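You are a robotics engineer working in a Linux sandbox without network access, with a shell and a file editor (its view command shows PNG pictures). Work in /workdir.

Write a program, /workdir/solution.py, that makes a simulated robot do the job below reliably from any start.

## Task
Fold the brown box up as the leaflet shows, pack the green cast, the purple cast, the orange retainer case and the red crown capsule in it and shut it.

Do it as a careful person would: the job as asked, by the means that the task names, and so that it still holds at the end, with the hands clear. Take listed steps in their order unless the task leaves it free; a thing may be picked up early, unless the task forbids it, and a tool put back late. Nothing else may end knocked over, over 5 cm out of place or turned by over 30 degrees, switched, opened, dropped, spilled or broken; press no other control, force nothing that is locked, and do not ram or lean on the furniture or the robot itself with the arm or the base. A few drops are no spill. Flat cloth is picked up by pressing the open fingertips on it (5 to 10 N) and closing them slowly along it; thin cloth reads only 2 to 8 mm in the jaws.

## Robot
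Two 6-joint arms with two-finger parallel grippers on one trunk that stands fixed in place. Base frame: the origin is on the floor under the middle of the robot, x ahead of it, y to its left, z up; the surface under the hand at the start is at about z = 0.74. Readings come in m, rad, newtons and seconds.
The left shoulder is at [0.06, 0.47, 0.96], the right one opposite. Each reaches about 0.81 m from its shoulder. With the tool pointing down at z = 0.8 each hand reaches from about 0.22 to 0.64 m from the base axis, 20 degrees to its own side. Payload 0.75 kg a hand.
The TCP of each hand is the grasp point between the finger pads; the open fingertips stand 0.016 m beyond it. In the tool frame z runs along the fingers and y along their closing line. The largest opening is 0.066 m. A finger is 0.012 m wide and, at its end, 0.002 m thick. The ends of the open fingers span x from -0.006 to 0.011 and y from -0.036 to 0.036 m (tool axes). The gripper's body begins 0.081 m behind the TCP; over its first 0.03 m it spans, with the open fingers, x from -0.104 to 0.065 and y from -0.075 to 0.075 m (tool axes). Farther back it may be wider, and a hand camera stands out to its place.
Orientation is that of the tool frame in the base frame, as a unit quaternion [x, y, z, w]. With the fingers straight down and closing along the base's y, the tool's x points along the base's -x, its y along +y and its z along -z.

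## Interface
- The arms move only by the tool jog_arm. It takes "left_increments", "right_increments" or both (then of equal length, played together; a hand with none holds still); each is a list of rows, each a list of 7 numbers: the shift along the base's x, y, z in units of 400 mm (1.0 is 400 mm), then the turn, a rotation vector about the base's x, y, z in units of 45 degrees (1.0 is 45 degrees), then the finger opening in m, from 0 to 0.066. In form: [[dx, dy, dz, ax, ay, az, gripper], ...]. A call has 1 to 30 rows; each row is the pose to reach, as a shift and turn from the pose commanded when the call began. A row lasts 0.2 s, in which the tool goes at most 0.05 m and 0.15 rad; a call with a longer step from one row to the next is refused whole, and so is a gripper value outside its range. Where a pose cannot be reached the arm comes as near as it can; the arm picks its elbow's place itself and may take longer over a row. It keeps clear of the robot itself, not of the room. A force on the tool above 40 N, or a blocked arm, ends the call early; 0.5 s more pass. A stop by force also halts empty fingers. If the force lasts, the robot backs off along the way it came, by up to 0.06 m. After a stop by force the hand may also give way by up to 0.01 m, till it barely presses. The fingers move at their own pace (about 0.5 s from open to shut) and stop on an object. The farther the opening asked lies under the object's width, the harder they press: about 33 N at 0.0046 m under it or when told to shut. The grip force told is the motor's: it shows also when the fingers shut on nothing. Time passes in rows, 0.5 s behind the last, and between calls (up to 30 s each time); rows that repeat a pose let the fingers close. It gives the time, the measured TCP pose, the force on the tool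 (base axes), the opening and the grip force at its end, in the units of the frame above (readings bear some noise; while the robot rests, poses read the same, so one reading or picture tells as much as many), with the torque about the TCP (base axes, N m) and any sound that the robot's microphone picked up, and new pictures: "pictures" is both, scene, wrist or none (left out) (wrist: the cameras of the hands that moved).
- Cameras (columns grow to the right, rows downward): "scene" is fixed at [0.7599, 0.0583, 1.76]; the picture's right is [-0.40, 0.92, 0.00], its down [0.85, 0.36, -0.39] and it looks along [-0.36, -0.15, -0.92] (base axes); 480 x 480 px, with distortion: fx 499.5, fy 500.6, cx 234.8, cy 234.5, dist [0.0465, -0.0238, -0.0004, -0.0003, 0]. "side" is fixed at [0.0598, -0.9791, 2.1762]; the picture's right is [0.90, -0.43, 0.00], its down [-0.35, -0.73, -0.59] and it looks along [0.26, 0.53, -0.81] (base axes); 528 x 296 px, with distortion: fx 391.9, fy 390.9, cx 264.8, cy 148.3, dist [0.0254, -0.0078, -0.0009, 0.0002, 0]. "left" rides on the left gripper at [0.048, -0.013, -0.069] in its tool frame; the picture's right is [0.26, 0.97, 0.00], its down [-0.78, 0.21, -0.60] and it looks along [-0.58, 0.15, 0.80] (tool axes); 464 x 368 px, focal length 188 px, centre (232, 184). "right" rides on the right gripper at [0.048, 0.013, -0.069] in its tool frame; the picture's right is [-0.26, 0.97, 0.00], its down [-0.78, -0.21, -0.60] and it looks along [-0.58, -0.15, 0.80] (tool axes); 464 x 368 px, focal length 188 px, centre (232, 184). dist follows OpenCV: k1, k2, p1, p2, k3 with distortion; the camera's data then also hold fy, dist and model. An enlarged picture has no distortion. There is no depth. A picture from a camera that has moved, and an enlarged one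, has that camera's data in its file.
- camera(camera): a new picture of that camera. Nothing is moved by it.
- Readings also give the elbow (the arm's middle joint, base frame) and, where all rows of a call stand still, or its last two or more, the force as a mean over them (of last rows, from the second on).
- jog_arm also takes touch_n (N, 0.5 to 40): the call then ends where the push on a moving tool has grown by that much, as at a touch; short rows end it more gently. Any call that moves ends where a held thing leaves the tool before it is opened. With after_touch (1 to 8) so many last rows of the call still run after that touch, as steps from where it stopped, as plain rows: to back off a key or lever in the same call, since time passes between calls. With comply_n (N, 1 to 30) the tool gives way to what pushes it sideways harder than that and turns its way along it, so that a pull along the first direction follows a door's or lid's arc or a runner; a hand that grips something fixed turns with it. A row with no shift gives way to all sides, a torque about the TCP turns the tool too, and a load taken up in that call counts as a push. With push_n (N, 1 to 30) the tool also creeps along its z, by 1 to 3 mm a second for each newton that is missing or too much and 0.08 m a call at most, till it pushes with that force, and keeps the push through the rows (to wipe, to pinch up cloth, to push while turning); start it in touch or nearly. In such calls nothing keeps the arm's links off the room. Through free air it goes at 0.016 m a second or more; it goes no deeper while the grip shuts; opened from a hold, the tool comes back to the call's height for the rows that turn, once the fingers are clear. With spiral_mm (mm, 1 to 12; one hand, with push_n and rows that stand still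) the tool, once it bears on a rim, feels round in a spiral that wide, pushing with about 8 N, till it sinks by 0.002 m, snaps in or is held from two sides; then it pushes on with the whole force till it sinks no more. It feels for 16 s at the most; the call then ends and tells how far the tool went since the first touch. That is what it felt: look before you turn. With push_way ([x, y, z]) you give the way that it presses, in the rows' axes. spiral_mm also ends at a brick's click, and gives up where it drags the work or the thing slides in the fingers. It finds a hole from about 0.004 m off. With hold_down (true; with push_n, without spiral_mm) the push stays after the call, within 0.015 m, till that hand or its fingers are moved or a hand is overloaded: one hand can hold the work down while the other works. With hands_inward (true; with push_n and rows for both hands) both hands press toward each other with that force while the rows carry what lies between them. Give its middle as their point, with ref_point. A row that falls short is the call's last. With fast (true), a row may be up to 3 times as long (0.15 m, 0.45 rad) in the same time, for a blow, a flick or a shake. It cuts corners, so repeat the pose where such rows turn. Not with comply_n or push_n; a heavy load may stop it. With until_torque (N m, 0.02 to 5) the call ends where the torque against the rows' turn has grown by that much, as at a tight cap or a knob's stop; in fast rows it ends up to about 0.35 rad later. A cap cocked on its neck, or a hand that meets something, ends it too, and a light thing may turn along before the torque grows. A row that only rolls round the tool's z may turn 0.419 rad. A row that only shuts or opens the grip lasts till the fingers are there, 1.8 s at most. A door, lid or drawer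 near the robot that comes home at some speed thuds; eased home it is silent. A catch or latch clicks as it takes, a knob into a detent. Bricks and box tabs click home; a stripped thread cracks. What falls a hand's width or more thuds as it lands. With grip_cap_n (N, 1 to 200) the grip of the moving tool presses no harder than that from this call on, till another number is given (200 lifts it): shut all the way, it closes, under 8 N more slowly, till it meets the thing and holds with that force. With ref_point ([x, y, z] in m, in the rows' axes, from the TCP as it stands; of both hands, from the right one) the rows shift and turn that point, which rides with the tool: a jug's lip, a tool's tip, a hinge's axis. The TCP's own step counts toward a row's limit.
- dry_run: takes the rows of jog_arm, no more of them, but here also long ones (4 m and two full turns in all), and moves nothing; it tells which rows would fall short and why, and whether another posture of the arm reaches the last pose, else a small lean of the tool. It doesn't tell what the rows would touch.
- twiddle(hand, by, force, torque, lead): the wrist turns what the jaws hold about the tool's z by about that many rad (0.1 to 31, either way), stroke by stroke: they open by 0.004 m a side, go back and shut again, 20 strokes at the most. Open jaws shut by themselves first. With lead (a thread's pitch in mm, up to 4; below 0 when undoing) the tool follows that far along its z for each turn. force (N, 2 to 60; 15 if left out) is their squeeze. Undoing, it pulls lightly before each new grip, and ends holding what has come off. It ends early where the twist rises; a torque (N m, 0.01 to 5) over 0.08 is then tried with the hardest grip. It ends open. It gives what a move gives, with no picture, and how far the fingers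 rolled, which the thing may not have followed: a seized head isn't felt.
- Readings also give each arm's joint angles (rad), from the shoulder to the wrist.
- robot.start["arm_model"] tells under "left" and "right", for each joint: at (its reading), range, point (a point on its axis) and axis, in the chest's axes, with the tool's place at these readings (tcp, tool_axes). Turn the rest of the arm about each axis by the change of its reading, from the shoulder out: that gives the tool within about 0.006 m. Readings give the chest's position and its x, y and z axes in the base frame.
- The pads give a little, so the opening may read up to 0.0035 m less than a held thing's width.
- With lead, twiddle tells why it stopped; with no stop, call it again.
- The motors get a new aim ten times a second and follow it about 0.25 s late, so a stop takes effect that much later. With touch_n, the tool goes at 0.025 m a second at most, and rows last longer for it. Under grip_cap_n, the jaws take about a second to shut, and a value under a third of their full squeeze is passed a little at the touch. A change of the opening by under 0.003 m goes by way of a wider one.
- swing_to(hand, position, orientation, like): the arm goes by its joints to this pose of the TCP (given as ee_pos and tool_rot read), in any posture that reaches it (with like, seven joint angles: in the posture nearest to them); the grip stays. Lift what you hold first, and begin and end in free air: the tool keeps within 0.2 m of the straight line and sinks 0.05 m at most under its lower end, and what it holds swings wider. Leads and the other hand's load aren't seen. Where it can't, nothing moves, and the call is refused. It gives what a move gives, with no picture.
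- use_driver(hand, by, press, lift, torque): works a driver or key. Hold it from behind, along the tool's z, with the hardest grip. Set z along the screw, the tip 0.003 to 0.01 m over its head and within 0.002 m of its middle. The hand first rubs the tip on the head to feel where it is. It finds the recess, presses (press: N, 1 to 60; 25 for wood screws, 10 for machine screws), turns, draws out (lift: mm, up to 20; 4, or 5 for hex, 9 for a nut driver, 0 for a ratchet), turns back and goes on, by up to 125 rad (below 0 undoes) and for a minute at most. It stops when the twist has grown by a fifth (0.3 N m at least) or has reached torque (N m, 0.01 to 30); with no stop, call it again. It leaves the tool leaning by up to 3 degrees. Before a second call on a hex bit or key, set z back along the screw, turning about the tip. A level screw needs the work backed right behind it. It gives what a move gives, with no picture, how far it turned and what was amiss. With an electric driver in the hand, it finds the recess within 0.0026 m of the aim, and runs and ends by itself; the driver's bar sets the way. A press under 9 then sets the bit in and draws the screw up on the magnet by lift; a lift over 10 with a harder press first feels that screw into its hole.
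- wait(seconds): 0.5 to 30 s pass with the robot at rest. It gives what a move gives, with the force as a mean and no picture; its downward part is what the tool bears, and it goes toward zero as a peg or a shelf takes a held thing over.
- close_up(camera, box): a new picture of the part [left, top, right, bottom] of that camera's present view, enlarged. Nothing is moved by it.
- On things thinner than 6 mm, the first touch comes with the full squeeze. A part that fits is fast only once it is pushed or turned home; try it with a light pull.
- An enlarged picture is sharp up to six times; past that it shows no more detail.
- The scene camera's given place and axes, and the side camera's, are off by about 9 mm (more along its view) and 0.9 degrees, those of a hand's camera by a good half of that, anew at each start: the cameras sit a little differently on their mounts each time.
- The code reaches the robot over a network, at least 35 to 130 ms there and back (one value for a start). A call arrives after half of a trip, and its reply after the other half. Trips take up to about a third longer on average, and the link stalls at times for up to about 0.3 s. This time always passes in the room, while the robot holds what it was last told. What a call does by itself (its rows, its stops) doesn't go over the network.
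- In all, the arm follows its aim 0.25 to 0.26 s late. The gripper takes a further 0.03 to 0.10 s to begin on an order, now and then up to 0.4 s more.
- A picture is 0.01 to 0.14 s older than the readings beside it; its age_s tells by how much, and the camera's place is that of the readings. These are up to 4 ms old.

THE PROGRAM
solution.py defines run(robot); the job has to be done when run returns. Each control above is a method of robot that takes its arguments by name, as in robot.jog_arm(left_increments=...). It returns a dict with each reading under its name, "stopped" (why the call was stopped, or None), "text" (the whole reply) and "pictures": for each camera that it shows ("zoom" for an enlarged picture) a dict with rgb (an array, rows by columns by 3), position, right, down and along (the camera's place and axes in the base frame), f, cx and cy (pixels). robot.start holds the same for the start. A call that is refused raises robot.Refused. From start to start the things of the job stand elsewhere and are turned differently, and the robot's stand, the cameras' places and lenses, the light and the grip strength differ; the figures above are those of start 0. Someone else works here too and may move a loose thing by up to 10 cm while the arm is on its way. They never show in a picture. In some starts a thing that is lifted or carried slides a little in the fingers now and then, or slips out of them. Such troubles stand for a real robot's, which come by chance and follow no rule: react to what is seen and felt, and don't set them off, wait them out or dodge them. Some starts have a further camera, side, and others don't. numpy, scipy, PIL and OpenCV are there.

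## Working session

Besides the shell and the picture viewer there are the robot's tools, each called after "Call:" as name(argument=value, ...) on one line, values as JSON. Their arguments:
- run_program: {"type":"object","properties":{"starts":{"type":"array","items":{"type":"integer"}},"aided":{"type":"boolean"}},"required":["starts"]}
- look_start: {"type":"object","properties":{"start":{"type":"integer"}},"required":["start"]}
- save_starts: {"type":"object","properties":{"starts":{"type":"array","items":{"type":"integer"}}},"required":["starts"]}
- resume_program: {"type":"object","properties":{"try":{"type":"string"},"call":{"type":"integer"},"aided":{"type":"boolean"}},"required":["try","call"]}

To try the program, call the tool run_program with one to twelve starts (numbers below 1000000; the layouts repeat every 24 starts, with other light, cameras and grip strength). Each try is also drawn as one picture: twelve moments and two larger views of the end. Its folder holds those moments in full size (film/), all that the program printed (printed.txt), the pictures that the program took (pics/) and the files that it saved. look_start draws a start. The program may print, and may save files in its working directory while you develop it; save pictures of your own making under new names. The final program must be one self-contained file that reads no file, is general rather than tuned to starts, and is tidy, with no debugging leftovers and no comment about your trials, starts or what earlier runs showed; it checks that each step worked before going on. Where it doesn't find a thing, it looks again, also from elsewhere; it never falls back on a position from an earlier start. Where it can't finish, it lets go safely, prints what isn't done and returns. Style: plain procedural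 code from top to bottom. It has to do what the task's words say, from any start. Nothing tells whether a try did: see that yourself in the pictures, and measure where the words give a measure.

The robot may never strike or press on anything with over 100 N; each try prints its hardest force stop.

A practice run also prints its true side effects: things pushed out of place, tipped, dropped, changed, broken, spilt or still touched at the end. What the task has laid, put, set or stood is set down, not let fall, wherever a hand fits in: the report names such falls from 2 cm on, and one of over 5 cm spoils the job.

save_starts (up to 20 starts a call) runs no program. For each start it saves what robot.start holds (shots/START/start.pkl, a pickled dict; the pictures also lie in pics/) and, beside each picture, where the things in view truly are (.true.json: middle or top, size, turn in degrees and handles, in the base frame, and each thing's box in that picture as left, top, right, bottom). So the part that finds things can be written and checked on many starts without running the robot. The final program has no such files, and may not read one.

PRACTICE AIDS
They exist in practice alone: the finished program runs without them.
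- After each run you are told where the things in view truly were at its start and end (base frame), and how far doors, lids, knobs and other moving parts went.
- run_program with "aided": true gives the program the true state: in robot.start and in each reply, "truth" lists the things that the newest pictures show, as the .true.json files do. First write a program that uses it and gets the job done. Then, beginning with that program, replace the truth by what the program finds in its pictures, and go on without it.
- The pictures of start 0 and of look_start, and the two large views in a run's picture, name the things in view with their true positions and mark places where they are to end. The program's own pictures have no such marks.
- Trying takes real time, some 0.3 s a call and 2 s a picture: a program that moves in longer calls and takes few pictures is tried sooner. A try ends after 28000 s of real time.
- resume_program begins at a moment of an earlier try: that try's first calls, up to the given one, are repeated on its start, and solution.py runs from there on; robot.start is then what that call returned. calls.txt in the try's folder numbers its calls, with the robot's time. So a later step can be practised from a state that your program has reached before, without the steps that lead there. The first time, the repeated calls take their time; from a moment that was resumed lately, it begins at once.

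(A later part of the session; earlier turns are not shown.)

Call:
run_program(starts=[136,160,161,162,163,164,165,166,167,168,169,170])

```text
start 136: the program ran to its end; ended at 1122 s after 489 calls; force stops 0; side effects: none; picture: runs/084_start136/film.png
truly, at the start (base frame, m): brown box middle [0.446, 0.021, 0.741], turned 9.0 degrees; green cast middle [0.51, -0.312, 0.758], turned 91.0 degrees; brown box inside top [0.446, 0.023, 0.743], turned 9.0 degrees; purple cast middle [0.408, -0.229, 0.758], turned 91.0 degrees; orange retainer case middle [0.407, -0.315, 0.757], turned 91.0 degrees; red crown capsule middle [0.508, -0.223, 0.755], turned 91.0 degrees; brown box left side middle [0.333, 0.003, 0.741], turned to 0.0 degrees (shut 90.0, open 0.0); brown box left back ear middle [0.317, 0.105, 0.741], turned to 0.0 degrees (shut 90.0, open 0.0); brown box left front ear middle [0.35, -0.102, 0.741], turned to -0.0 degrees (shut 90.0, open 0.0); brown box back wall middle [0.429, 0.124, 0.741], turned to -0.0 degrees (shut 90.0, open 0.0); brown box front wall middle [0.462, -0.082, 0.741], turned to -0.0 degrees (shut 90.0, open 0.0); dispatch tray middle [0.458, -0.27, 0.746], turned 91.0 degrees; brown box wall top middle [0.466, -0.107, 0.741], turned to -0.0 degrees (shut 90.0, open 0.0); brown box left lid wing middle [0.31, 0.208, 0.741], turned to 0.0 degrees (shut 90.0, open 0.0); brown box inner wall middle [0.471, -0.132, 0.741], turned to 0.0 degrees (shut 90.0, open 0.0); teal t-shirt middle [0.486, -0.55, 0.785], its own corners (two of the hem, then the upper outer ends) [[0.53, -0.414, 0.746], [0.505, -0.55, 0.745], [0.409, -0.464, 0.747], [0.565, -0.48, 0.745]], the middle of its top edge [0.477, -0.689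, 0.753], 13% lying open
truly, at the end (base frame, m): brown box middle [0.383, -0.028, 0.741], turned -2.0 degrees; green cast middle [0.346, 0.01, 0.757], turned 88.0 degrees; brown box inside top [0.383, -0.026, 0.743], turned -2.0 degrees; purple cast middle [0.422, 0.011, 0.757], turned 88.0 degrees; orange retainer case middle [0.345, -0.056, 0.756], turned 88.0 degrees; red crown capsule middle [0.42, -0.059, 0.754], turned 87.0 degrees; teal t-shirt middle [0.486, -0.55, 0.785], its own corners (two of the hem, then the upper outer ends) [[0.53, -0.414, 0.746], [0.505, -0.55, 0.745], [0.409, -0.464, 0.747], [0.565, -0.48, 0.745]], the middle of its top edge [0.477, -0.689, 0.753], 13% lying open; dispatch tray middle [0.458, -0.27, 0.746], turned 91.0 degrees; folded teal t-shirt middle [0.551, 0.504, 0.769], turned -89.0 degrees; folded teal t-shirt middle [0.557, 0.507, 0.749], turned -91.0 degrees; brown box wall top middle [0.38, -0.107, 0.787], turned to 82.7 degrees (shut 90.0, open 0.0); brown box left front ear middle [0.317, -0.104, 0.764], turned to 89.6 degrees (shut 90.0, open 0.0); brown box front wall middle [0.38, -0.11, 0.764], turned to 89.4 degrees (shut 90.0, open 0.0); brown box inner wall middle [0.38, -0.103, 0.765], turned to 96.3 degrees (shut 90.0, open 0.0); brown box lid flap middle [0.38, -0.099, 0.762], turned to 85.4 degrees (shut 90.0, open 0.0); brown box right front ear middle [0.443, -0.109, 0.764], turned to 89.6 degrees (shut 90.0, open 0.0)
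truly, parts that move: brown box left side turns from 90 (shut) to 0 (open) degrees: 0 at the start, -0.1 to 148.3 on the way, 89.5 at the end; brown box left back ear turns from 90 (shut) to 0 (open) degrees: 0 at the start, -35.3 to 138.6 on the way, 89.4 at the end; brown box left front ear turns from 90 (shut) to 0 (open) degrees: -0 at the start, -35.4 to 138.6 on the way, 89.6 at the end; brown box back wall turns from 90 (shut) to 0 (open) degrees: -0 at the start, -1.3 to 90.6 on the way, 88.4 at the end; brown box front wall turns from 90 (shut) to 0 (open) degrees: -0 at the start, -0.1 to 90.7 on the way, 89.4 at the end; brown box wall top turns from 90 (shut) to 0 (open) degrees: -0 at the start, -0 to 97.7 on the way, 82.7 at the end; brown box left lid wing turns from 90 (shut) to 0 (open) degrees: 0 at the start, 0 to 142.2 on the way, 87.6 at the end; brown box inner wall turns from 90 (shut) to 0 (open) degrees: 0 at the start, 0 to 107.8 on the way, 96.3 at the end
Trying to crease the sides: the left hand has no hold of the card.
The box is packed and shut.

start 160: the program ran to its end; ended at 1104 s after 494 calls; force stops 0; side effects: none; picture: runs/084_start160/film.png
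truly, at the start (base frame, m): brown box middle [0.446, 0.021, 0.741], turned 9.0 degrees; green cast middle [0.51, -0.312, 0.758], turned 91.0 degrees; brown box inside top [0.446, 0.023, 0.743], turned 9.0 degrees; purple cast middle [0.408, -0.229, 0.758], turned 91.0 degrees; orange retainer case middle [0.407, -0.315, 0.757], turned 91.0 degrees; red crown capsule middle [0.508, -0.223, 0.755], turned 91.0 degrees; brown box left side middle [0.333, 0.003, 0.741], turned to 0.0 degrees (shut 90.0, open 0.0); brown box left back ear middle [0.317, 0.105, 0.741], turned to 0.0 degrees (shut 90.0, open 0.0); brown box left front ear middle [0.35, -0.102, 0.741], turned to -0.0 degrees (shut 90.0, open 0.0); brown box back wall middle [0.429, 0.124, 0.741], turned to -0.0 degrees (shut 90.0, open 0.0); brown box front wall middle [0.462, -0.082, 0.741], turned to -0.0 degrees (shut 90.0, open 0.0); dispatch tray middle [0.458, -0.27, 0.746], turned 91.0 degrees; brown box wall top middle [0.466, -0.107, 0.741], turned to -0.0 degrees (shut 90.0, open 0.0); brown box left lid wing middle [0.31, 0.208, 0.741], turned to 0.0 degrees (shut 90.0, open 0.0); brown box inner wall middle [0.471, -0.132, 0.741], turned to 0.0 degrees (shut 90.0, open 0.0); brown box lid middle [0.414, 0.222, 0.741], turned to 0.0 degrees (shut 90.0, open 0.0)
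truly, at the end (base frame, m): brown box middle [0.38, -0.03, 0.741], turned -3.0 degrees; green cast middle [0.342, 0.012, 0.757], turned 88.0 degrees; brown box inside top [0.38, -0.028, 0.743], turned -3.0 degrees; purple cast middle [0.42, 0.011, 0.757], turned 87.0 degrees; orange retainer case middle [0.339, -0.065, 0.756], turned 89.0 degrees; red crown capsule middle [0.413, -0.064, 0.754], turned 88.0 degrees; teal t-shirt middle [0.486, -0.55, 0.785], its own corners (two of the hem, then the upper outer ends) [[0.53, -0.414, 0.746], [0.505, -0.55, 0.745], [0.409, -0.464, 0.747], [0.565, -0.48, 0.745]], the middle of its top edge [0.477, -0.689, 0.753], 13% lying open; dispatch tray middle [0.458, -0.27, 0.746], turned 91.0 degrees; folded teal t-shirt middle [0.552, 0.505, 0.769], turned -89.0 degrees; folded teal t-shirt middle [0.557, 0.507, 0.749], turned -91.0 degrees; brown box wall top middle [0.376, -0.108, 0.787], turned to 81.9 degrees (shut 90.0, open 0.0); brown box left front ear middle [0.313, -0.105, 0.765], turned to 89.6 degrees (shut 90.0, open 0.0); brown box front wall middle [0.376, -0.111, 0.764], turned to 89.4 degrees (shut 90.0, open 0.0); brown box inner wall middle [0.377, -0.104, 0.765], turned to 97.1 degrees (shut 90.0, open 0.0); brown box lid flap middle [0.377, -0.1, 0.771], turned to 88.9 degrees (shut 90.0, open 0.0); brown box right front ear middle [0.439, -0.111, 0.764], turned to 89.6 degrees (shut 90.0, open 0.0)
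truly, parts that move: brown box left side turns from 90 (shut) to 0 (open) degrees: 0 at the start, -0.1 to 149.3 on the way, 89 at the end; brown box left back ear turns from 90 (shut) to 0 (open) degrees: 0 at the start, -39.3 to 138.6 on the way, 89.5 at the end; brown box left front ear turns from 90 (shut) to 0 (open) degrees: -0 at the start, -39.3 to 138.4 on the way, 89.6 at the end; brown box back wall turns from 90 (shut) to 0 (open) degrees: -0 at the start, -1.3 to 90.6 on the way, 88.8 at the end; brown box front wall turns from 90 (shut) to 0 (open) degrees: -0 at the start, -0.1 to 90.7 on the way, 89.4 at the end; brown box wall top turns from 90 (shut) to 0 (open) degrees: -0 at the start, -0 to 97.6 on the way, 81.9 at the end; brown box left lid wing turns from 90 (shut) to 0 (open) degrees: 0 at the start, -0.2 to 142.8 on the way, 87.4 at the end; brown box inner wall turns from 90 (shut) to 0 (open) degrees: 0 at the start, 0 to 109.9 on the way, 97.1 at the end
Trying to crease the sides: the left hand has no hold of the card.
The box is packed and shut.

start 161: the program ran to its end; ended at 1062 s after 463 calls; force stops 0; side effects: none; picture: runs/084_start161/film.png
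truly, at the start (base frame, m): brown box middle [0.288, -0.053, 0.741], turned -8.0 degrees; green cast middle [0.269, -0.291, 0.758], turned -90.0 degrees; brown box inside top [0.289, -0.051, 0.743], turned -8.0 degrees; purple cast middle [0.371, -0.375, 0.758], turned -90.0 degrees; orange retainer case middle [0.372, -0.289, 0.757], turned -90.0 degrees; red crown capsule middle [0.271, -0.38, 0.755], turned -90.0 degrees; brown box back wall middle [0.303, 0.051, 0.741], turned to -0.0 degrees (shut 90.0, open 0.0); brown box left side middle [0.175, -0.037, 0.741], turned to 0.0 degrees (shut 90.0, open 0.0); brown box front wall middle [0.274, -0.156, 0.741], turned to -0.0 degrees (shut 90.0, open 0.0); brown box right side middle [0.401, -0.068, 0.741], turned to 0.0 degrees (shut 90.0, open 0.0); brown box wall top middle [0.271, -0.182, 0.741], turned to -0.0 degrees (shut 90.0, open 0.0); brown box left back ear middle [0.19, 0.065, 0.741], turned to 0.0 degrees (shut 90.0, open 0.0); brown box right back ear middle [0.415, 0.034, 0.741], turned to 0.0 degrees (shut 90.0, open 0.0); dispatch tray middle [0.321, -0.333, 0.746], turned -90.0 degrees; brown box left front ear middle [0.161, -0.143, 0.741], turned to -0.0 degrees (shut 90.0, open 0.0); brown box inner wall middle [0.267, -0.207, 0.741], turned to 0.0 degrees (shut 90.0, open 0.0)
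truly, at the end (base frame, m): brown box middle [0.39, -0.026, 0.741], turned -3.0 degrees; green cast middle [0.353, 0.015, 0.757], turned -94.0 degrees; brown box inside top [0.39, -0.024, 0.743], turned -3.0 degrees; purple cast middle [0.43, 0.012, 0.757], turned -93.0 degrees; orange retainer case middle [0.35, -0.057, 0.756], turned -93.0 degrees; red crown capsule middle [0.426, -0.056, 0.754], turned -93.0 degrees; folded teal t-shirt middle [0.409, 0.496, 0.769], turned -85.0 degrees; dispatch tray middle [0.321, -0.333, 0.746], turned -90.0 degrees; teal t-shirt middle [0.336, -0.6, 0.785], its own corners (two of the hem, then the upper outer ends) [[0.38, -0.464, 0.746], [0.355, -0.6, 0.745], [0.259, -0.514, 0.747], [0.415, -0.53, 0.745]], the middle of its top edge [0.327, -0.739, 0.753], 13% lying open; folded teal t-shirt middle [0.413, 0.505, 0.749], turned -87.0 degrees; grey laundry basket middle [0.465, -0.6, 0.765], turned -90.0 degrees; brown box wall top middle [0.385, -0.104, 0.787], turned to 83.5 degrees (shut 90.0, open 0.0); brown box left front ear middle [0.322, -0.1, 0.764], turned to 89.6 degrees (shut 90.0, open 0.0); brown box front wall middle [0.385, -0.108, 0.764], turned to 89.4 degrees (shut 90.0, open 0.0); brown box inner wall middle [0.385, -0.101, 0.765], turned to 95.5 degrees (shut 90.0, open 0.0); brown box lid flap middle [0.386, -0.096, 0.77], turned to 87.1 degrees (shut 90.0, open 0.0)
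truly, parts that move: brown box back wall turns from 90 (shut) to 0 (open) degrees: -0 at the start, -1.3 to 90.6 on the way, 88 at the end; brown box left side turns from 90 (shut) to 0 (open) degrees: 0 at the start, -0.1 to 148.7 on the way, 89.2 at the end; brown box front wall turns from 90 (shut) to 0 (open) degrees: -0 at the start, -0.1 to 90.9 on the way, 89.4 at the end; brown box right side turns from 90 (shut) to 0 (open) degrees: 0 at the start, 0 to 148.4 on the way, 89.7 at the end; brown box wall top turns from 90 (shut) to 0 (open) degrees: -0 at the start, -0 to 97.3 on the way, 83.5 at the end; brown box left back ear turns from 90 (shut) to 0 (open) degrees: 0 at the start, -36.2 to 138.2 on the way, 89.4 at the end; brown box right back ear turns from 90 (shut) to 0 (open) degrees: 0 at the start, -35.1 to 138 on the way, 89.4 at the end; brown box left front ear turns from 90 (shut) to 0 (open) degrees: -0 at the start, -36.3 to 138.3 on the way, 89.6 at the end
Trying to crease the sides: the left hand has no hold of the card.
The box is packed and shut.

start 162: the program ran to its end; ended at 1069 s after 479 calls; force stops 0; side effects: none; picture: runs/084_start162/film.png
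truly, at the start (base frame, m): brown box middle [0.409, 0.028, 0.741], turned 9.0 degrees; green cast middle [0.42, -0.226, 0.758], turned -94.0 degrees; brown box inside top [0.409, 0.03, 0.743], turned 9.0 degrees; purple cast middle [0.516, -0.317, 0.758], turned -94.0 degrees; orange retainer case middle [0.523, -0.231, 0.757], turned -94.0 degrees; red crown capsule middle [0.416, -0.315, 0.755], turned -94.0 degrees; dispatch tray middle [0.469, -0.272, 0.746], turned -94.0 degrees; brown box left side middle [0.296, 0.01, 0.741], turned to 0.0 degrees (shut 90.0, open 0.0); brown box left front ear middle [0.313, -0.095, 0.741], turned to -0.0 degrees (shut 90.0, open 0.0); brown box left back ear middle [0.281, 0.113, 0.741], turned to 0.0 degrees (shut 90.0, open 0.0); brown box inner wall middle [0.433, -0.126, 0.741], turned to 0.0 degrees (shut 90.0, open 0.0); brown box wall top middle [0.429, -0.101, 0.741], turned to -0.0 degrees (shut 90.0, open 0.0); brown box front wall middle [0.425, -0.075, 0.741], turned to -0.0 degrees (shut 90.0, open 0.0); brown box back wall middle [0.393, 0.131, 0.741], turned to -0.0 degrees (shut 90.0, open 0.0); teal t-shirt middle [0.436, -0.55, 0.785], its own corners (two of the hem, then the upper outer ends) [[0.48, -0.414, 0.746], [0.454, -0.55, 0.745], [0.359, -0.464, 0.747], [0.515, -0.48, 0.745]], the middle of its top edge [0.427, -0.69, 0.753], 13% lying open; brown box left lid wing middle [0.274, 0.216, 0.741], turned to 0.0 degrees (shut 90.0, open 0.0)
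truly, at the end (base frame, m): brown box middle [0.384, -0.037, 0.741], turned -2.0 degrees; green cast middle [0.346, 0.005, 0.757], turned -94.0 degrees; brown box inside top [0.384, -0.035, 0.743], turned -2.0 degrees; purple cast middle [0.422, 0.007, 0.757], turned -89.0 degrees; orange retainer case middle [0.345, -0.067, 0.756], turned -92.0 degrees; red crown capsule middle [0.421, -0.067, 0.754], turned -91.0 degrees; teal t-shirt middle [0.436, -0.55, 0.785], its own corners (two of the hem, then the upper outer ends) [[0.48, -0.414, 0.746], [0.454, -0.55, 0.745], [0.359, -0.464, 0.747], [0.515, -0.48, 0.745]], the middle of its top edge [0.427, -0.69, 0.753], 13% lying open; folded teal t-shirt middle [0.501, 0.503, 0.769], turned -89.0 degrees; folded teal t-shirt middle [0.507, 0.507, 0.749], turned -91.0 degrees; dispatch tray middle [0.469, -0.272, 0.746], turned -94.0 degrees; brown box wall top middle [0.382, -0.115, 0.787], turned to 82.0 degrees (shut 90.0, open 0.0); brown box left front ear middle [0.319, -0.113, 0.764], turned to 89.6 degrees (shut 90.0, open 0.0); brown box front wall middle [0.382, -0.119, 0.764], turned to 89.4 degrees (shut 90.0, open 0.0); brown box inner wall middle [0.382, -0.112, 0.765], turned to 97.0 degrees (shut 90.0, open 0.0); grey laundry basket middle [0.565, -0.55, 0.765], turned -90.0 degrees; brown box lid flap middle [0.382, -0.108, 0.77], turned to 88.8 degrees (shut 90.0, open 0.0)
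truly, parts that move: brown box left side turns from 90 (shut) to 0 (open) degrees: 0 at the start, -0.6 to 149.1 on the way, 89 at the end; brown box left front ear turns from 90 (shut) to 0 (open) degrees: -0 at the start, -40.1 to 138.1 on the way, 89.6 at the end; brown box left back ear turns from 90 (shut) to 0 (open) degrees: 0 at the start, -40.1 to 138.6 on the way, 89.5 at the end; brown box inner wall turns from 90 (shut) to 0 (open) degrees: 0 at the start, 0 to 110.7 on the way, 97 at the end; brown box wall top turns from 90 (shut) to 0 (open) degrees: -0 at the start, -0 to 97.3 on the way, 82 at the end; brown box front wall turns from 90 (shut) to 0 (open) degrees: -0 at the start, -0.1 to 91.8 on the way, 89.4 at the end; brown box back wall turns from 90 (shut) to 0 (open) degrees: -0 at the start, -1.3 to 90.6 on the way, 88.8 at the end; brown box left lid wing turns from 90 (shut) to 0 (open) degrees: 0 at the start, 0 to 143.1 on the way, 87.4 at the end
The box is packed and shut.

start 163: the program ran to its end; ended at 1120 s after 505 calls; force stops 0; side effects: none; picture: runs/084_start163/film.png
truly, at the start (base frame, m): brown box middle [0.395, 0.032, 0.741], turned -20.0 degrees; green cast middle [0.391, -0.236, 0.758], turned -90.0 degrees; brown box inside top [0.395, 0.034, 0.743], turned -20.0 degrees; purple cast middle [0.494, -0.32, 0.758], turned -90.0 degrees; orange retainer case middle [0.495, -0.234, 0.757], turned -90.0 degrees; red crown capsule middle [0.393, -0.325, 0.755], turned -90.0 degrees; brown box left side middle [0.287, 0.071, 0.741], turned to 0.0 degrees (shut 90.0, open 0.0); brown box front wall middle [0.359, -0.066, 0.741], turned to -0.0 degrees (shut 90.0, open 0.0); brown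 box left front ear middle [0.251, -0.029, 0.741], turned to -0.0 degrees (shut 90.0, open 0.0); brown box wall top middle [0.35, -0.09, 0.741], turned to -0.0 degrees (shut 90.0, open 0.0); brown box back wall middle [0.43, 0.13, 0.741], turned to -0.0 degrees (shut 90.0, open 0.0); brown box left back ear middle [0.323, 0.169, 0.741], turned to 0.0 degrees (shut 90.0, open 0.0); brown box inner wall middle [0.342, -0.114, 0.741], turned to 0.0 degrees (shut 90.0, open 0.0); brown box right side middle [0.502, -0.006, 0.741], turned to 0.0 degrees (shut 90.0, open 0.0); dispatch tray middle [0.443, -0.278, 0.746], turned -90.0 degrees; brown box right front ear middle [0.466, -0.107, 0.741], turned to -0.0 degrees (shut 90.0, open 0.0)
truly, at the end (base frame, m): brown box middle [0.384, -0.022, 0.741], turned -4.0 degrees; green cast middle [0.349, 0.019, 0.757], turned -96.0 degrees; brown box inside top [0.384, -0.02, 0.743], turned -4.0 degrees; purple cast middle [0.423, 0.016, 0.757], turned -90.0 degrees; orange retainer case middle [0.344, -0.053, 0.756], turned -93.0 degrees; red crown capsule middle [0.42, -0.053, 0.754], turned -93.0 degrees; teal t-shirt middle [0.436, -0.55, 0.785], its own corners (two of the hem, then the upper outer ends) [[0.48, -0.414, 0.746], [0.455, -0.55, 0.745], [0.359, -0.464, 0.747], [0.515, -0.48, 0.745]], the middle of its top edge [0.427, -0.689, 0.753], 13% lying open; folded teal t-shirt middle [0.501, 0.503, 0.769], turned -89.0 degrees; dispatch tray middle [0.443, -0.278, 0.746], turned -90.0 degrees; folded teal t-shirt middle [0.507, 0.507, 0.749], turned -91.0 degrees; brown box wall top middle [0.379, -0.1, 0.787], turned to 84.5 degrees (shut 90.0, open 0.0); brown box left front ear middle [0.316, -0.096, 0.765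], turned to 89.6 degrees (shut 90.0, open 0.0); brown box front wall middle [0.379, -0.104, 0.764], turned to 89.4 degrees (shut 90.0, open 0.0); grey laundry basket middle [0.565, -0.55, 0.765], turned -90.0 degrees; brown box inner wall middle [0.379, -0.097, 0.765], turned to 94.6 degrees (shut 90.0, open 0.0); brown box lid flap middle [0.379, -0.093, 0.77], turned to 89.6 degrees (shut 90.0, open 0.0)
truly, parts that move: brown box left side turns from 90 (shut) to 0 (open) degrees: 0 at the start, -0.1 to 148.1 on the way, 89 at the end; brown box front wall turns from 90 (shut) to 0 (open) degrees: -0 at the start, -0.1 to 91.1 on the way, 89.4 at the end; brown box left front ear turns from 90 (shut) to 0 (open) degrees: -0 at the start, -34.8 to 136.8 on the way, 89.6 at the end; brown box wall top turns from 90 (shut) to 0 (open) degrees: -0 at the start, -0 to 97.6 on the way, 84.5 at the end; brown box back wall turns from 90 (shut) to 0 (open) degrees: -0 at the start, -1.2 to 90.6 on the way, 89.7 at the end; brown box left back ear turns from 90 (shut) to 0 (open) degrees: 0 at the start, -34.7 to 138.2 on the way, 89.5 at the end; brown box inner wall turns from 90 (shut) to 0 (open) degrees: 0 at the start, 0 to 110.6 on the way, 94.6 at the end; brown box right side turns from 90 (shut) to 0 (open) degrees: 0 at the start, 0 to 149.5 on the way, 89.4 at the end
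Trying to crease the sides: the left hand has no hold of the card.
Trying to pack the purple cast: the purple cast has slipped from the fingers.
The box is packed and shut.

start 164: the program ran to its end; ended at 997 s after 426 calls; force stops 0; side effects: none; picture: runs/084_start164/film.png
truly, at the start (base frame, m): brown box middle [0.388, 0.049, 0.741], turned -31.0 degrees; green cast middle [0.337, -0.237, 0.758], turned -86.0 degrees; brown box inside top [0.389, 0.051, 0.743], turned -31.0 degrees; purple cast middle [0.446, -0.313, 0.758], turned -86.0 degrees; orange retainer case middle [0.44, -0.227, 0.757], turned -86.0 degrees; red crown capsule middle [0.346, -0.326, 0.755], turned -86.0 degrees; brown box front wall middle [0.335, -0.04, 0.741], turned to -0.0 degrees (shut 90.0, open 0.0); brown box left front ear middle [0.236, 0.016, 0.741], turned to -0.0 degrees (shut 90.0, open 0.0); brown box wall top middle [0.322, -0.063, 0.741], turned to -0.0 degrees (shut 90.0, open 0.0); brown box inner wall middle [0.309, -0.084, 0.741], turned to 0.0 degrees (shut 90.0, open 0.0); brown box left side middle [0.29, 0.108, 0.741], turned to 0.0 degrees (shut 90.0, open 0.0); brown box right front ear middle [0.432, -0.101, 0.741], turned to -0.0 degrees (shut 90.0, open 0.0); brown box right side middle [0.486, -0.009, 0.741], turned to 0.0 degrees (shut 90.0, open 0.0); brown box back wall middle [0.442, 0.139, 0.741], turned to -0.0 degrees (shut 90.0, open 0.0); brown box left back ear middle [0.343, 0.197, 0.741], turned to 0.0 degrees (shut 90.0, open 0.0); teal t-shirt middle [0.386, -0.55, 0.785], its own corners (two of the hem, then the upper outer ends) [[0.43, -0.414, 0.746], [0.405, -0.55, 0.745], [0.309, -0.464, 0.747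], [0.465, -0.48, 0.745]], the middle of its top edge [0.377, -0.689, 0.753], 13% lying open
truly, at the end (base frame, m): brown box middle [0.388, -0.026, 0.741], turned -3.0 degrees; green cast middle [0.352, 0.015, 0.757], turned -96.0 degrees; brown box inside top [0.388, -0.024, 0.743], turned -3.0 degrees; purple cast middle [0.428, 0.011, 0.757], turned -90.0 degrees; orange retainer case middle [0.347, -0.056, 0.756], turned -94.0 degrees; red crown capsule middle [0.423, -0.059, 0.754], turned -94.0 degrees; teal t-shirt middle [0.386, -0.55, 0.785], its own corners (two of the hem, then the upper outer ends) [[0.43, -0.414, 0.746], [0.405, -0.55, 0.745], [0.309, -0.464, 0.747], [0.465, -0.48, 0.745]], the middle of its top edge [0.377, -0.689, 0.753], 13% lying open; folded teal t-shirt middle [0.451, 0.503, 0.769], turned -89.0 degrees; folded teal t-shirt middle [0.457, 0.507, 0.749], turned -91.0 degrees; dispatch tray middle [0.392, -0.275, 0.746], turned -86.0 degrees; grey laundry basket middle [0.515, -0.55, 0.765], turned -90.0 degrees; brown box wall top middle [0.383, -0.104, 0.786], turned to 93.6 degrees (shut 90.0, open 0.0); brown box left front ear middle [0.32, -0.1, 0.764], turned to 89.6 degrees (shut 90.0, open 0.0); brown box front wall middle [0.383, -0.107, 0.764], turned to 89.4 degrees (shut 90.0, open 0.0); brown box lid flap middle [0.384, -0.096, 0.772], turned to 87.6 degrees (shut 90.0, open 0.0); brown box inner wall middle [0.383, -0.1, 0.764], turned to 85.5 degrees (shut 90.0, open 0.0)
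truly, parts that move: brown box front wall turns from 90 (shut) to 0 (open) degrees: -0 at the start, -0.1 to 90.7 on the way, 89.4 at the end; brown box left front ear turns from 90 (shut) to 0 (open) degrees: -0 at the start, -40.8 to 138.3 on the way, 89.6 at the end; brown box wall top turns from 90 (shut) to 0 (open) degrees: -0 at the start, -0 to 97.2 on the way, 93.6 at the end; brown box inner wall turns from 90 (shut) to 0 (open) degrees: 0 at the start, 0 to 110.1 on the way, 85.5 at the end; brown box left side turns from 90 (shut) to 0 (open) degrees: 0 at the start, -0.1 to 149.4 on the way, 89.8 at the end; brown box right front ear turns from 90 (shut) to 0 (open) degrees: -0 at the start, -61.2 to 137.5 on the way, 89.6 at the end; brown box right side turns from 90 (shut) to 0 (open) degrees: 0 at the start, 0 to 155.3 on the way, 89.8 at the end; brown box back wall turns from 90 (shut) to 0 (open) degrees: -0 at the start, -1.3 to 90.6 on the way, 87.8 at the end
Trying to pack the red crown capsule: the fingers have missed the red crown capsule.
The box is packed and shut.

start 165: the program ran to its end; ended at 1013 s after 443 calls; force stops 0; side effects: none; picture: runs/084_start165/film.png
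truly, at the start (base frame, m): brown box middle [0.409, 0.042, 0.741], turned 28.0 degrees; green cast middle [0.315, -0.22, 0.758], turned -99.0 degrees; brown box inside top [0.408, 0.044, 0.743], turned 28.0 degrees; purple cast middle [0.403, -0.319, 0.758], turned -99.0 degrees; orange retainer case middle [0.418, -0.234, 0.757], turned -99.0 degrees; red crown capsule middle [0.303, -0.308, 0.755], turned -99.0 degrees; brown box left side middle [0.308, -0.011, 0.741], turned to 0.0 degrees (shut 90.0, open 0.0); brown box left back ear middle [0.26, 0.08, 0.741], turned to 0.0 degrees (shut 90.0, open 0.0); brown box left front ear middle [0.359, -0.105, 0.741], turned to -0.0 degrees (shut 90.0, open 0.0); brown box back wall middle [0.36, 0.134, 0.741], turned to -0.0 degrees (shut 90.0, open 0.0); brown box front wall middle [0.458, -0.049, 0.741], turned to -0.0 degrees (shut 90.0, open 0.0); dispatch tray middle [0.36, -0.27, 0.746], turned -99.0 degrees; brown box wall top middle [0.47, -0.072, 0.741], turned to -0.0 degrees (shut 90.0, open 0.0); brown box left lid wing middle [0.22, 0.175, 0.741], turned to 0.0 degrees (shut 90.0, open 0.0); brown box inner wall middle [0.482, -0.095, 0.741], turned to 0.0 degrees (shut 90.0, open 0.0); teal t-shirt middle [0.386, -0.55, 0.785], its own corners (two of the hem, then the upper outer ends) [[0.43, -0.414, 0.746], [0.405, -0.55, 0.745], [0.309, -0.464, 0.747], [0.465, -0.48, 0.745]], the middle of its top edge [0.377, -0.689, 0.753], 13% lying open
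truly, at the end (base frame, m): brown box middle [0.386, -0.03, 0.741], turned -4.0 degrees; green cast middle [0.349, 0.009, 0.757], turned -96.0 degrees; brown box inside top [0.386, -0.028, 0.743], turned -4.0 degrees; purple cast middle [0.426, 0.006, 0.757], turned -91.0 degrees; orange retainer case middle [0.343, -0.065, 0.756], turned -94.0 degrees; red crown capsule middle [0.422, -0.065, 0.754], turned -94.0 degrees; teal t-shirt middle [0.386, -0.55, 0.785], its own corners (two of the hem, then the upper outer ends) [[0.43, -0.414, 0.746], [0.405, -0.55, 0.745], [0.309, -0.464, 0.747], [0.465, -0.48, 0.745]], the middle of its top edge [0.377, -0.689, 0.753], 13% lying open; folded teal t-shirt middle [0.451, 0.503, 0.769], turned -89.0 degrees; dispatch tray middle [0.36, -0.27, 0.746], turned -99.0 degrees; folded teal t-shirt middle [0.457, 0.507, 0.749], turned -91.0 degrees; grey laundry basket middle [0.515, -0.55, 0.765], turned -90.0 degrees; brown box wall top middle [0.381, -0.108, 0.787], turned to 82.5 degrees (shut 90.0, open 0.0); brown box left front ear middle [0.318, -0.104, 0.764], turned to 89.6 degrees (shut 90.0, open 0.0); brown box front wall middle [0.381, -0.112, 0.764], turned to 89.4 degrees (shut 90.0, open 0.0); brown box inner wall middle [0.381, -0.105, 0.765], turned to 96.5 degrees (shut 90.0, open 0.0); brown box lid flap middle [0.382, -0.1, 0.771], turned to 87.5 degrees (shut 90.0, open 0.0)
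truly, parts that move: brown box left side turns from 90 (shut) to 0 (open) degrees: 0 at the start, -0.1 to 149 on the way, 89 at the end; brown box left back ear turns from 90 (shut) to 0 (open) degrees: 0 at the start, -37.8 to 138.4 on the way, 89.4 at the end; brown box left front ear turns from 90 (shut) to 0 (open) degrees: -0 at the start, -37.9 to 138.4 on the way, 89.6 at the end; brown box back wall turns from 90 (shut) to 0 (open) degrees: -0 at the start, -1.3 to 90.6 on the way, 88.2 at the end; brown box front wall turns from 90 (shut) to 0 (open) degrees: -0 at the start, -0.1 to 90.9 on the way, 89.4 at the end; brown box wall top turns from 90 (shut) to 0 (open) degrees: -0 at the start, -0 to 97.7 on the way, 82.5 at the end; brown box left lid wing turns from 90 (shut) to 0 (open) degrees: 0 at the start, -0.1 to 142.2 on the way, 87.4 at the end; brown box inner wall turns from 90 (shut) to 0 (open) degrees: 0 at the start, 0 to 109.8 on the way, 96.5 at the end
The box is packed and shut.

start 166: the program ran to its end; ended at 978 s after 465 calls; force stops 0; side effects: none; picture: runs/084_start166/film.png
truly, at the start (base frame, m): brown box middle [0.439, 0.026, 0.741], turned -6.0 degrees; green cast middle [0.446, -0.231, 0.758], turned -91.0 degrees; brown box inside top [0.439, 0.027, 0.743], turned -6.0 degrees; purple cast middle [0.547, -0.316, 0.758], turned -91.0 degrees; orange retainer case middle [0.549, -0.23, 0.757], turned -91.0 degrees; red crown capsule middle [0.447, -0.32, 0.755], turned -91.0 degrees; brown box left side middle [0.326, 0.037, 0.741], turned to 0.0 degrees (shut 90.0, open 0.0); brown box left front ear middle [0.316, -0.07, 0.741], turned to -0.0 degrees (shut 90.0, open 0.0);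 brown box left back ear middle [0.336, 0.14, 0.741], turned to 0.0 degrees (shut 90.0, open 0.0); brown box front wall middle [0.429, -0.078, 0.741], turned to -0.0 degrees (shut 90.0, open 0.0); brown box wall top middle [0.427, -0.104, 0.741], turned to -0.0 degrees (shut 90.0, open 0.0); brown box back wall middle [0.449, 0.129, 0.741], turned to -0.0 degrees (shut 90.0, open 0.0); brown box inner wall middle [0.424, -0.129, 0.741], turned to 0.0 degrees (shut 90.0, open 0.0); brown box left lid wing middle [0.355, 0.241, 0.741], turned to 0.0 degrees (shut 90.0, open 0.0); dispatch tray middle [0.497, -0.274, 0.746], turned -91.0 degrees; teal t-shirt middle [0.486, -0.55, 0.785], its own corners (two of the hem, then the upper outer ends) [[0.53, -0.414, 0.746], [0.505, -0.55, 0.745], [0.409, -0.464, 0.747], [0.565, -0.48, 0.745]], the middle of its top edge [0.477, -0.689, 0.753], 13% lying open
truly, at the end (base frame, m): brown box middle [0.404, -0.011, 0.741], turned -6.0 degrees; green cast middle [0.446, -0.231, 0.758], turned -91.0 degrees; brown box inside top [0.404, -0.009, 0.743], turned -6.0 degrees; purple cast middle [0.547, -0.316, 0.758], turned -91.0 degrees; orange retainer case middle [0.549, -0.23, 0.757], turned -91.0 degrees; red crown capsule middle [0.447, -0.32, 0.755], turned -91.0 degrees; brown box lid flap middle [0.43, 0.253, 0.855], turned to 1.1 degrees (shut 90.0, open 0.0); brown box left lid wing middle [0.319, 0.186, 0.807], turned to 0.2 degrees (shut 90.0, open 0.0); teal t-shirt middle [0.486, -0.55, 0.785], its own corners (two of the hem, then the upper outer ends) [[0.53, -0.414, 0.746], [0.505, -0.55, 0.745], [0.409, -0.464, 0.747], [0.565, -0.48, 0.745]], the middle of its top edge [0.477, -0.689, 0.753], 13% lying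 open; brown box lid middle [0.422, 0.173, 0.806], turned to -1.2 degrees (shut 90.0, open 0.0); folded teal t-shirt middle [0.551, 0.503, 0.769], turned -89.0 degrees; dispatch tray middle [0.497, -0.274, 0.746], turned -91.0 degrees; folded teal t-shirt middle [0.557, 0.507, 0.749], turned -91.0 degrees; brown box right lid wing middle [0.526, 0.165, 0.808], turned to 0.9 degrees (shut 90.0, open 0.0); brown box wall top middle [0.396, -0.089, 0.787], turned to 84.0 degrees (shut 90.0, open 0.0); brown box left front ear middle [0.333, -0.082, 0.765], turned to 89.6 degrees (shut 90.0, open 0.0)
truly, parts that move: brown box left side turns from 90 (shut) to 0 (open) degrees: 0 at the start, 0 to 148.8 on the way, 89 at the end; brown box left front ear turns from 90 (shut) to 0 (open) degrees: -0 at the start, -36.8 to 138.3 on the way, 89.6 at the end; brown box left back ear turns from 90 (shut) to 0 (open) degrees: 0 at the start, -36.8 to 137.5 on the way, 83.3 at the end; brown box front wall turns from 90 (shut) to 0 (open) degrees: -0 at the start, -0.1 to 90.6 on the way, 89.4 at the end; brown box wall top turns from 90 (shut) to 0 (open) degrees: -0 at the start, -0 to 97.7 on the way, 84 at the end; brown box back wall turns from 90 (shut) to 0 (open) degrees: -0 at the start, -1.4 to 39.7 on the way, 32.6 at the end; brown box inner wall turns from 90 (shut) to 0 (open) degrees: 0 at the start, 0 to 109.9 on the way, 95 at the end; brown box left lid wing turns from 90 (shut) to 0 (open) degrees: 0 at the start, 0 to 0.4 on the way, 0.2 at the end
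Trying to raise the back wall: the back wall stays down.
Trying to raise the back wall: the left hand has no hold of the card.
Trying to raise the back wall: the left hand has no hold of the card.
Trying to raise the back wall: the left hand has no hold of the card.
Trying to raise the back wall: the left hand has no hold of the card.
Trying to raise the back wall: the left hand has no hold of the card.
Trying to raise the back wall: the left hand has no hold of the card.
Not done: raise the back wall, fold the far wing, fold the near wing, fold the flap, pack the green cast, pack the purple cast, pack the orange retainer case, pack the red crown capsule, shut the lid.

start 167: the program ran to its end; ended at 985 s after 414 calls; force stops 0; side effects: none; picture: runs/084_start167/film.png
truly, at the start (base frame, m): brown box middle [0.467, 0.026, 0.741], turned -14.0 degrees; green cast middle [0.454, -0.232, 0.758], turned -89.0 degrees; brown box inside top [0.467, 0.028, 0.743], turned -14.0 degrees; purple cast middle [0.558, -0.314, 0.758], turned -89.0 degrees; orange retainer case middle [0.558, -0.228, 0.757], turned -89.0 degrees; red crown capsule middle [0.457, -0.321, 0.755], turned -89.0 degrees; brown box left side middle [0.356, 0.053, 0.741], turned to 0.0 degrees (shut 90.0, open 0.0); brown box left front ear middle [0.331, -0.051, 0.741], turned to -0.0 degrees (shut 90.0, open 0.0); brown box front wall middle [0.442, -0.075, 0.741], turned to -0.0 degrees (shut 90.0, open 0.0); brown box left back ear middle [0.38, 0.154, 0.741], turned to 0.0 degrees (shut 90.0, open 0.0); brown box wall top middle [0.436, -0.1, 0.741], turned to -0.0 degrees (shut 90.0, open 0.0); brown box inner wall middle [0.43, -0.125, 0.741], turned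 to 0.0 degrees (shut 90.0, open 0.0); teal t-shirt middle [0.436, -0.55, 0.785], its own corners (two of the hem, then the upper outer ends) [[0.48, -0.414, 0.746], [0.455, -0.55, 0.745], [0.359, -0.464, 0.747], [0.515, -0.48, 0.745]], the middle of its top edge [0.427, -0.689, 0.753], 13% lying open; dispatch tray middle [0.507, -0.273, 0.746], turned -89.0 degrees; brown box back wall middle [0.491, 0.128, 0.741], turned to -0.0 degrees (shut 90.0, open 0.0); brown box right side middle [0.578, -0.001, 0.741], turned to 0.0 degrees (shut 90.0, open 0.0)
truly, at the end (base frame, m): brown box middle [0.389, -0.025, 0.741], turned -2.0 degrees; green cast middle [0.352, 0.01, 0.757], turned -93.0 degrees; brown box inside top [0.389, -0.023, 0.743], turned -2.0 degrees; purple cast middle [0.429, 0.011, 0.757], turned -88.0 degrees; orange retainer case middle [0.349, -0.061, 0.756], turned -93.0 degrees; red crown capsule middle [0.427, -0.059, 0.754], turned -92.0 degrees; teal t-shirt middle [0.436, -0.55, 0.785], its own corners (two of the hem, then the upper outer ends) [[0.48, -0.414, 0.746], [0.455, -0.55, 0.745], [0.359, -0.464, 0.747], [0.515, -0.48, 0.745]], the middle of its top edge [0.427, -0.689, 0.753], 13% lying open; folded teal t-shirt middle [0.501, 0.503, 0.769], turned -89.0 degrees; folded teal t-shirt middle [0.507, 0.507, 0.749], turned -91.0 degrees; dispatch tray middle [0.507, -0.273, 0.746], turned -89.0 degrees; brown box wall top middle [0.386, -0.104, 0.787], turned to 84.3 degrees (shut 90.0, open 0.0); brown box left front ear middle [0.323, -0.101, 0.764], turned to 89.6 degrees (shut 90.0, open 0.0); grey laundry basket middle [0.565, -0.55, 0.765], turned -90.0 degrees; brown box front wall middle [0.386, -0.107, 0.764], turned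 to 89.4 degrees (shut 90.0, open 0.0); brown box inner wall middle [0.386, -0.1, 0.765], turned to 94.8 degrees (shut 90.0, open 0.0); brown box lid flap middle [0.386, -0.096, 0.762], turned to 85.6 degrees (shut 90.0, open 0.0)
truly, parts that move: brown box left side turns from 90 (shut) to 0 (open) degrees: 0 at the start, -0.1 to 148.9 on the way, 89.5 at the end; brown box left front ear turns from 90 (shut) to 0 (open) degrees: -0 at the start, -37.4 to 138 on the way, 89.6 at the end; brown box front wall turns from 90 (shut) to 0 (open) degrees: -0 at the start, -0.1 to 91 on the way, 89.4 at the end; brown box left back ear turns from 90 (shut) to 0 (open) degrees: 0 at the start, -37.3 to 138.3 on the way, 89.4 at the end; brown box wall top turns from 90 (shut) to 0 (open) degrees: -0 at the start, -0 to 96.9 on the way, 84.3 at the end; brown box inner wall turns from 90 (shut) to 0 (open) degrees: 0 at the start, 0 to 109.4 on the way, 94.8 at the end; brown box back wall turns from 90 (shut) to 0 (open) degrees: -0 at the start, -1.3 to 90.6 on the way, 88.4 at the end; brown box right side turns from 90 (shut) to 0 (open) degrees: 0 at the start, 0 to 147.2 on the way, 89.5 at the end
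The box is packed and shut.

start 168: the program ran to its end; ended at 989 s after 436 calls; force stops 0; side effects: none; picture: runs/084_start168/film.png
truly, at the start (base frame, m): brown box middle [0.437, 0.029, 0.741], turned 0.0 degrees; green cast middle [0.442, -0.234, 0.758], turned -87.0 degrees; brown box inside top [0.437, 0.031, 0.743], turned 0.0 degrees; purple cast middle [0.549, -0.313, 0.758], turned -87.0 degrees; orange retainer case middle [0.545, -0.227, 0.757], turned -87.0 degrees; red crown capsule middle [0.449, -0.323, 0.755], turned -87.0 degrees; brown box left side middle [0.323, 0.029, 0.741], turned to 0.0 degrees (shut 90.0, open 0.0); brown box inner wall middle [0.437, -0.127, 0.741], turned to 0.0 degrees (shut 90.0, open 0.0); dispatch tray middle [0.496, -0.274, 0.746], turned -87.0 degrees; brown box left front ear middle [0.323, -0.077, 0.741], turned to -0.0 degrees (shut 90.0, open 0.0); brown box wall top middle [0.437, -0.101, 0.741], turned to -0.0 degrees (shut 90.0, open 0.0); brown box left back ear middle [0.324, 0.133, 0.741], turned to 0.0 degrees (shut 90.0, open 0.0); brown box front wall middle [0.437, -0.075, 0.741], turned to -0.0 degrees (shut 90.0, open 0.0); brown box back wall middle [0.438, 0.133, 0.741], turned to -0.0 degrees (shut 90.0, open 0.0); brown box left lid wing middle [0.334, 0.235, 0.741], turned to 0.0 degrees (shut 90.0, open 0.0); brown box right front ear middle [0.551, -0.078, 0.741], turned to -0.0 degrees (shut 90.0, open 0.0)
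truly, at the end (base frame, m): brown box middle [0.386, -0.027, 0.741], turned -2.0 degrees; green cast middle [0.348, 0.016, 0.757], turned -93.0 degrees; brown box inside top [0.386, -0.025, 0.743], turned -2.0 degrees; purple cast middle [0.424, 0.017, 0.757], turned -92.0 degrees; orange retainer case middle [0.346, -0.055, 0.756], turned -92.0 degrees; red crown capsule middle [0.42, -0.055, 0.754], turned -92.0 degrees; teal t-shirt middle [0.436, -0.55, 0.785], its own corners (two of the hem, then the upper outer ends) [[0.48, -0.414, 0.746], [0.455, -0.55, 0.745], [0.359, -0.464, 0.747], [0.515, -0.48, 0.745]], the middle of its top edge [0.427, -0.689, 0.753], 13% lying open; folded teal t-shirt middle [0.501, 0.503, 0.769], turned -89.0 degrees; folded teal t-shirt middle [0.507, 0.507, 0.749], turned -91.0 degrees; dispatch tray middle [0.496, -0.274, 0.746], turned -87.0 degrees; brown box wall top middle [0.383, -0.106, 0.787], turned to 84.3 degrees (shut 90.0, open 0.0); brown box left front ear middle [0.32, -0.103, 0.765], turned to 89.6 degrees (shut 90.0, open 0.0); brown box front wall middle [0.383, -0.109, 0.764], turned to 89.4 degrees (shut 90.0, open 0.0); grey laundry basket middle [0.565, -0.55, 0.765], turned -90.0 degrees; brown box inner wall middle [0.383, -0.102, 0.765], turned to 94.8 degrees (shut 90.0, open 0.0); brown box lid flap middle [0.383, -0.098, 0.77], turned to 88.4 degrees (shut 90.0, open 0.0)
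truly, parts that move: brown box left side turns from 90 (shut) to 0 (open) degrees: 0 at the start, -0.1 to 149.7 on the way, 89 at the end; brown box inner wall turns from 90 (shut) to 0 (open) degrees: 0 at the start, 0 to 109.8 on the way, 94.8 at the end; brown box left front ear turns from 90 (shut) to 0 (open) degrees: -0 at the start, -41.4 to 138.2 on the way, 89.6 at the end; brown box wall top turns from 90 (shut) to 0 (open) degrees: -0 at the start, -0 to 97 on the way, 84.3 at the end; brown box left back ear turns from 90 (shut) to 0 (open) degrees: 0 at the start, -41.4 to 136.1 on the way, 89.5 at the end; brown box front wall turns from 90 (shut) to 0 (open) degrees: -0 at the start, -0.1 to 90.9 on the way, 89.4 at the end; brown box back wall turns from 90 (shut) to 0 (open) degrees: -0 at the start, -1.2 to 90.6 on the way, 88.9 at the end; brown box left lid wing turns from 90 (shut) to 0 (open) degrees: 0 at the start, -0.2 to 142.6 on the way, 87.4 at the end
The box is packed and shut.

start 169: the program ran to its end; ended at 955 s after 411 calls; force stops 0; side effects: none; picture: runs/084_start169/film.png
truly, at the start (base frame, m): brown box middle [0.355, 0.014, 0.741], turned -31.0 degrees; green cast middle [0.367, -0.23, 0.758], turned -87.0 degrees; brown box inside top [0.356, 0.015, 0.743], turned -31.0 degrees; purple cast middle [0.473, -0.309, 0.758], turned -87.0 degrees; orange retainer case middle [0.47, -0.223, 0.757], turned -87.0 degrees; red crown capsule middle [0.373, -0.319, 0.755], turned -87.0 degrees; brown box back wall middle [0.409, 0.103, 0.741], turned to -0.0 degrees (shut 90.0, open 0.0); brown box left side middle [0.257, 0.073, 0.741], turned to 0.0 degrees (shut 90.0, open 0.0); brown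 box front wall middle [0.301, -0.076, 0.741], turned to -0.0 degrees (shut 90.0, open 0.0); brown box right side middle [0.453, -0.045, 0.741], turned to 0.0 degrees (shut 90.0, open 0.0); brown box left back ear middle [0.311, 0.161, 0.741], turned to 0.0 degrees (shut 90.0, open 0.0); brown box wall top middle [0.288, -0.098, 0.741], turned to -0.0 degrees (shut 90.0, open 0.0); brown box right back ear middle [0.506, 0.044, 0.741], turned to 0.0 degrees (shut 90.0, open 0.0); brown box left front ear middle [0.202, -0.019, 0.741], turned to -0.0 degrees (shut 90.0, open 0.0); brown box inner wall middle [0.275, -0.12, 0.741], turned to 0.0 degrees (shut 90.0, open 0.0); brown box right front ear middle [0.397, -0.137, 0.741], turned to -0.0 degrees (shut 90.0, open 0.0)
truly, at the end (base frame, m): brown box middle [0.38, -0.03, 0.741], turned -4.0 degrees; green cast middle [0.344, 0.011, 0.757], turned -94.0 degrees; brown box inside top [0.38, -0.029, 0.743], turned -4.0 degrees; purple cast middle [0.421, 0.008, 0.757], turned -94.0 degrees; orange retainer case middle [0.341, -0.06, 0.756], turned -95.0 degrees; red crown capsule middle [0.417, -0.061, 0.754], turned -94.0 degrees; teal t-shirt middle [0.386, -0.55, 0.785], its own corners (two of the hem, then the upper outer ends) [[0.43, -0.414, 0.746], [0.404, -0.55, 0.745], [0.309, -0.464, 0.747], [0.465, -0.48, 0.745]], the middle of its top edge [0.377, -0.69, 0.753], 13% lying open; folded teal t-shirt middle [0.452, 0.503, 0.769], turned -89.0 degrees; folded teal t-shirt middle [0.457, 0.507, 0.749], turned -91.0 degrees; dispatch tray middle [0.42, -0.269, 0.746], turned -87.0 degrees; grey laundry basket middle [0.515, -0.55, 0.765], turned -90.0 degrees; brown box wall top middle [0.375, -0.109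, 0.787], turned to 81.8 degrees (shut 90.0, open 0.0); brown box left front ear middle [0.312, -0.104, 0.765], turned to 89.6 degrees (shut 90.0, open 0.0); brown box front wall middle [0.375, -0.112, 0.764], turned to 89.4 degrees (shut 90.0, open 0.0); brown box inner wall middle [0.375, -0.105, 0.765], turned to 97.2 degrees (shut 90.0, open 0.0); brown box lid flap middle [0.375, -0.101, 0.77], turned to 88.9 degrees (shut 90.0, open 0.0)
truly, parts that move: brown box back wall turns from 90 (shut) to 0 (open) degrees: -0 at the start, -0.1 to 90.6 on the way, 88.9 at the end; brown box left side turns from 90 (shut) to 0 (open) degrees: 0 at the start, -0.1 to 149.2 on the way, 88.8 at the end; brown box front wall turns from 90 (shut) to 0 (open) degrees: -0 at the start, -0.1 to 91 on the way, 89.4 at the end; brown box right side turns from 90 (shut) to 0 (open) degrees: 0 at the start, 0 to 151.2 on the way, 89.4 at the end; brown box left back ear turns from 90 (shut) to 0 (open) degrees: 0 at the start, -39.7 to 137.6 on the way, 89.5 at the end; brown box wall top turns from 90 (shut) to 0 (open) degrees: -0 at the start, -0 to 97.2 on the way, 81.8 at the end; brown box right back ear turns from 90 (shut) to 0 (open) degrees: 0 at the start, -47.4 to 137.7 on the way, 89.5 at the end; brown box left front ear turns from 90 (shut) to 0 (open) degrees: -0 at the start, -39.7 to 137.7 on the way, 89.6 at the end
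The box is packed and shut.

start 170: the program ran to its end; ended at 1079 s after 484 calls; force stops 0; side effects: none; picture: runs/084_start170/film.png
truly, at the start (base frame, m): brown box middle [0.468, 0.043, 0.741], turned 1.0 degrees; green cast middle [0.374, -0.24, 0.758], turned -89.0 degrees; brown box inside top [0.468, 0.045, 0.743], turned 1.0 degrees; purple cast middle [0.477, -0.322, 0.758], turned -89.0 degrees; orange retainer case middle [0.477, -0.236, 0.757], turned -89.0 degrees; red crown capsule middle [0.377, -0.329, 0.755], turned -89.0 degrees; dispatch tray middle [0.426, -0.281, 0.746], turned -89.0 degrees; teal t-shirt middle [0.436, -0.55, 0.785], its own corners (two of the hem, then the upper outer ends) [[0.48, -0.414, 0.746], [0.455, -0.55, 0.745], [0.359, -0.464, 0.747], [0.515, -0.48, 0.745]], the middle of its top edge [0.427, -0.689, 0.753], 13% lying open; brown box left side middle [0.354, 0.04, 0.741], turned to 0.0 degrees (shut 90.0, open 0.0); brown box left front ear middle [0.357, -0.067, 0.741], turned to -0.0 degrees (shut 90.0, open 0.0); brown box left back ear middle [0.351, 0.144, 0.741], turned to 0.0 degrees (shut 90.0, open 0.0); grey laundry basket middle [0.565, -0.55, 0.765], turned -90.0 degrees; brown box front wall middle [0.47, -0.061, 0.741], turned to -0.0 degrees (shut 90.0, open 0.0); brown box wall top middle [0.471, -0.087, 0.741], turned to -0.0 degrees (shut 90.0, open 0.0); brown box back wall middle [0.465, 0.147, 0.741], turned to -0.0 degrees (shut 90.0, open 0.0); brown box inner wall middle [0.472, -0.113, 0.741], turned to 0.0 degrees (shut 90.0, open 0.0)
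truly, at the end (base frame, m): brown box middle [0.383, -0.021, 0.741], turned -4.0 degrees; green cast middle [0.348, 0.018, 0.757], turned -96.0 degrees; brown box inside top [0.384, -0.019, 0.743], turned -4.0 degrees; purple cast middle [0.422, 0.016, 0.757], turned -94.0 degrees; orange retainer case middle [0.341, -0.058, 0.756], turned -93.0 degrees; red crown capsule middle [0.418, -0.051, 0.754], turned -93.0 degrees; teal t-shirt middle [0.436, -0.55, 0.785], its own corners (two of the hem, then the upper outer ends) [[0.48, -0.414, 0.746], [0.455, -0.55, 0.745], [0.359, -0.464, 0.747], [0.515, -0.48, 0.745]], the middle of its top edge [0.427, -0.689, 0.753], 13% lying open; folded teal t-shirt middle [0.501, 0.503, 0.769], turned -89.0 degrees; dispatch tray middle [0.426, -0.281, 0.746], turned -89.0 degrees; folded teal t-shirt middle [0.507, 0.507, 0.749], turned -91.0 degrees; brown box wall top middle [0.379, -0.099, 0.786], turned to 93.7 degrees (shut 90.0, open 0.0); brown box left front ear middle [0.316, -0.095, 0.764], turned to 89.6 degrees (shut 90.0, open 0.0); grey laundry basket middle [0.565, -0.55, 0.765], turned -90.0 degrees; brown box front wall middle [0.378, -0.103, 0.764], turned to 89.4 degrees (shut 90.0, open 0.0); brown box lid flap middle [0.379, -0.091, 0.771], turned to 87.4 degrees (shut 90.0, open 0.0); brown box inner wall middle [0.379, -0.096, 0.764], turned to 85.4 degrees (shut 90.0, open 0.0)
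truly, parts that move: brown box left side turns from 90 (shut) to 0 (open) degrees: 0 at the start, -0.1 to 149.2 on the way, 89.5 at the end; brown box left front ear turns from 90 (shut) to 0 (open) degrees: -0 at the start, -38.5 to 138.4 on the way, 89.6 at the end; brown box left back ear turns from 90 (shut) to 0 (open) degrees: 0 at the start, -38.5 to 136.9 on the way, 89.4 at the end; brown box front wall turns from 90 (shut) to 0 (open) degrees: -0 at the start, -0.1 to 91.2 on the way, 89.4 at the end; brown box wall top turns from 90 (shut) to 0 (open) degrees: -0 at the start, -0 to 97.9 on the way, 93.7 at the end; brown box back wall turns from 90 (shut) to 0 (open) degrees: -0 at the start, -1.3 to 90.6 on the way, 87.1 at the end; brown box inner wall turns from 90 (shut) to 0 (open) degrees: 0 at the start, 0 to 109.7 on the way, 85.4 at the end; brown box left lid wing turns from 90 (shut) to 0 (open) degrees: 0 at the start, -0.1 to 142.3 on the way, 87.6 at the end
The box is packed and shut.
```

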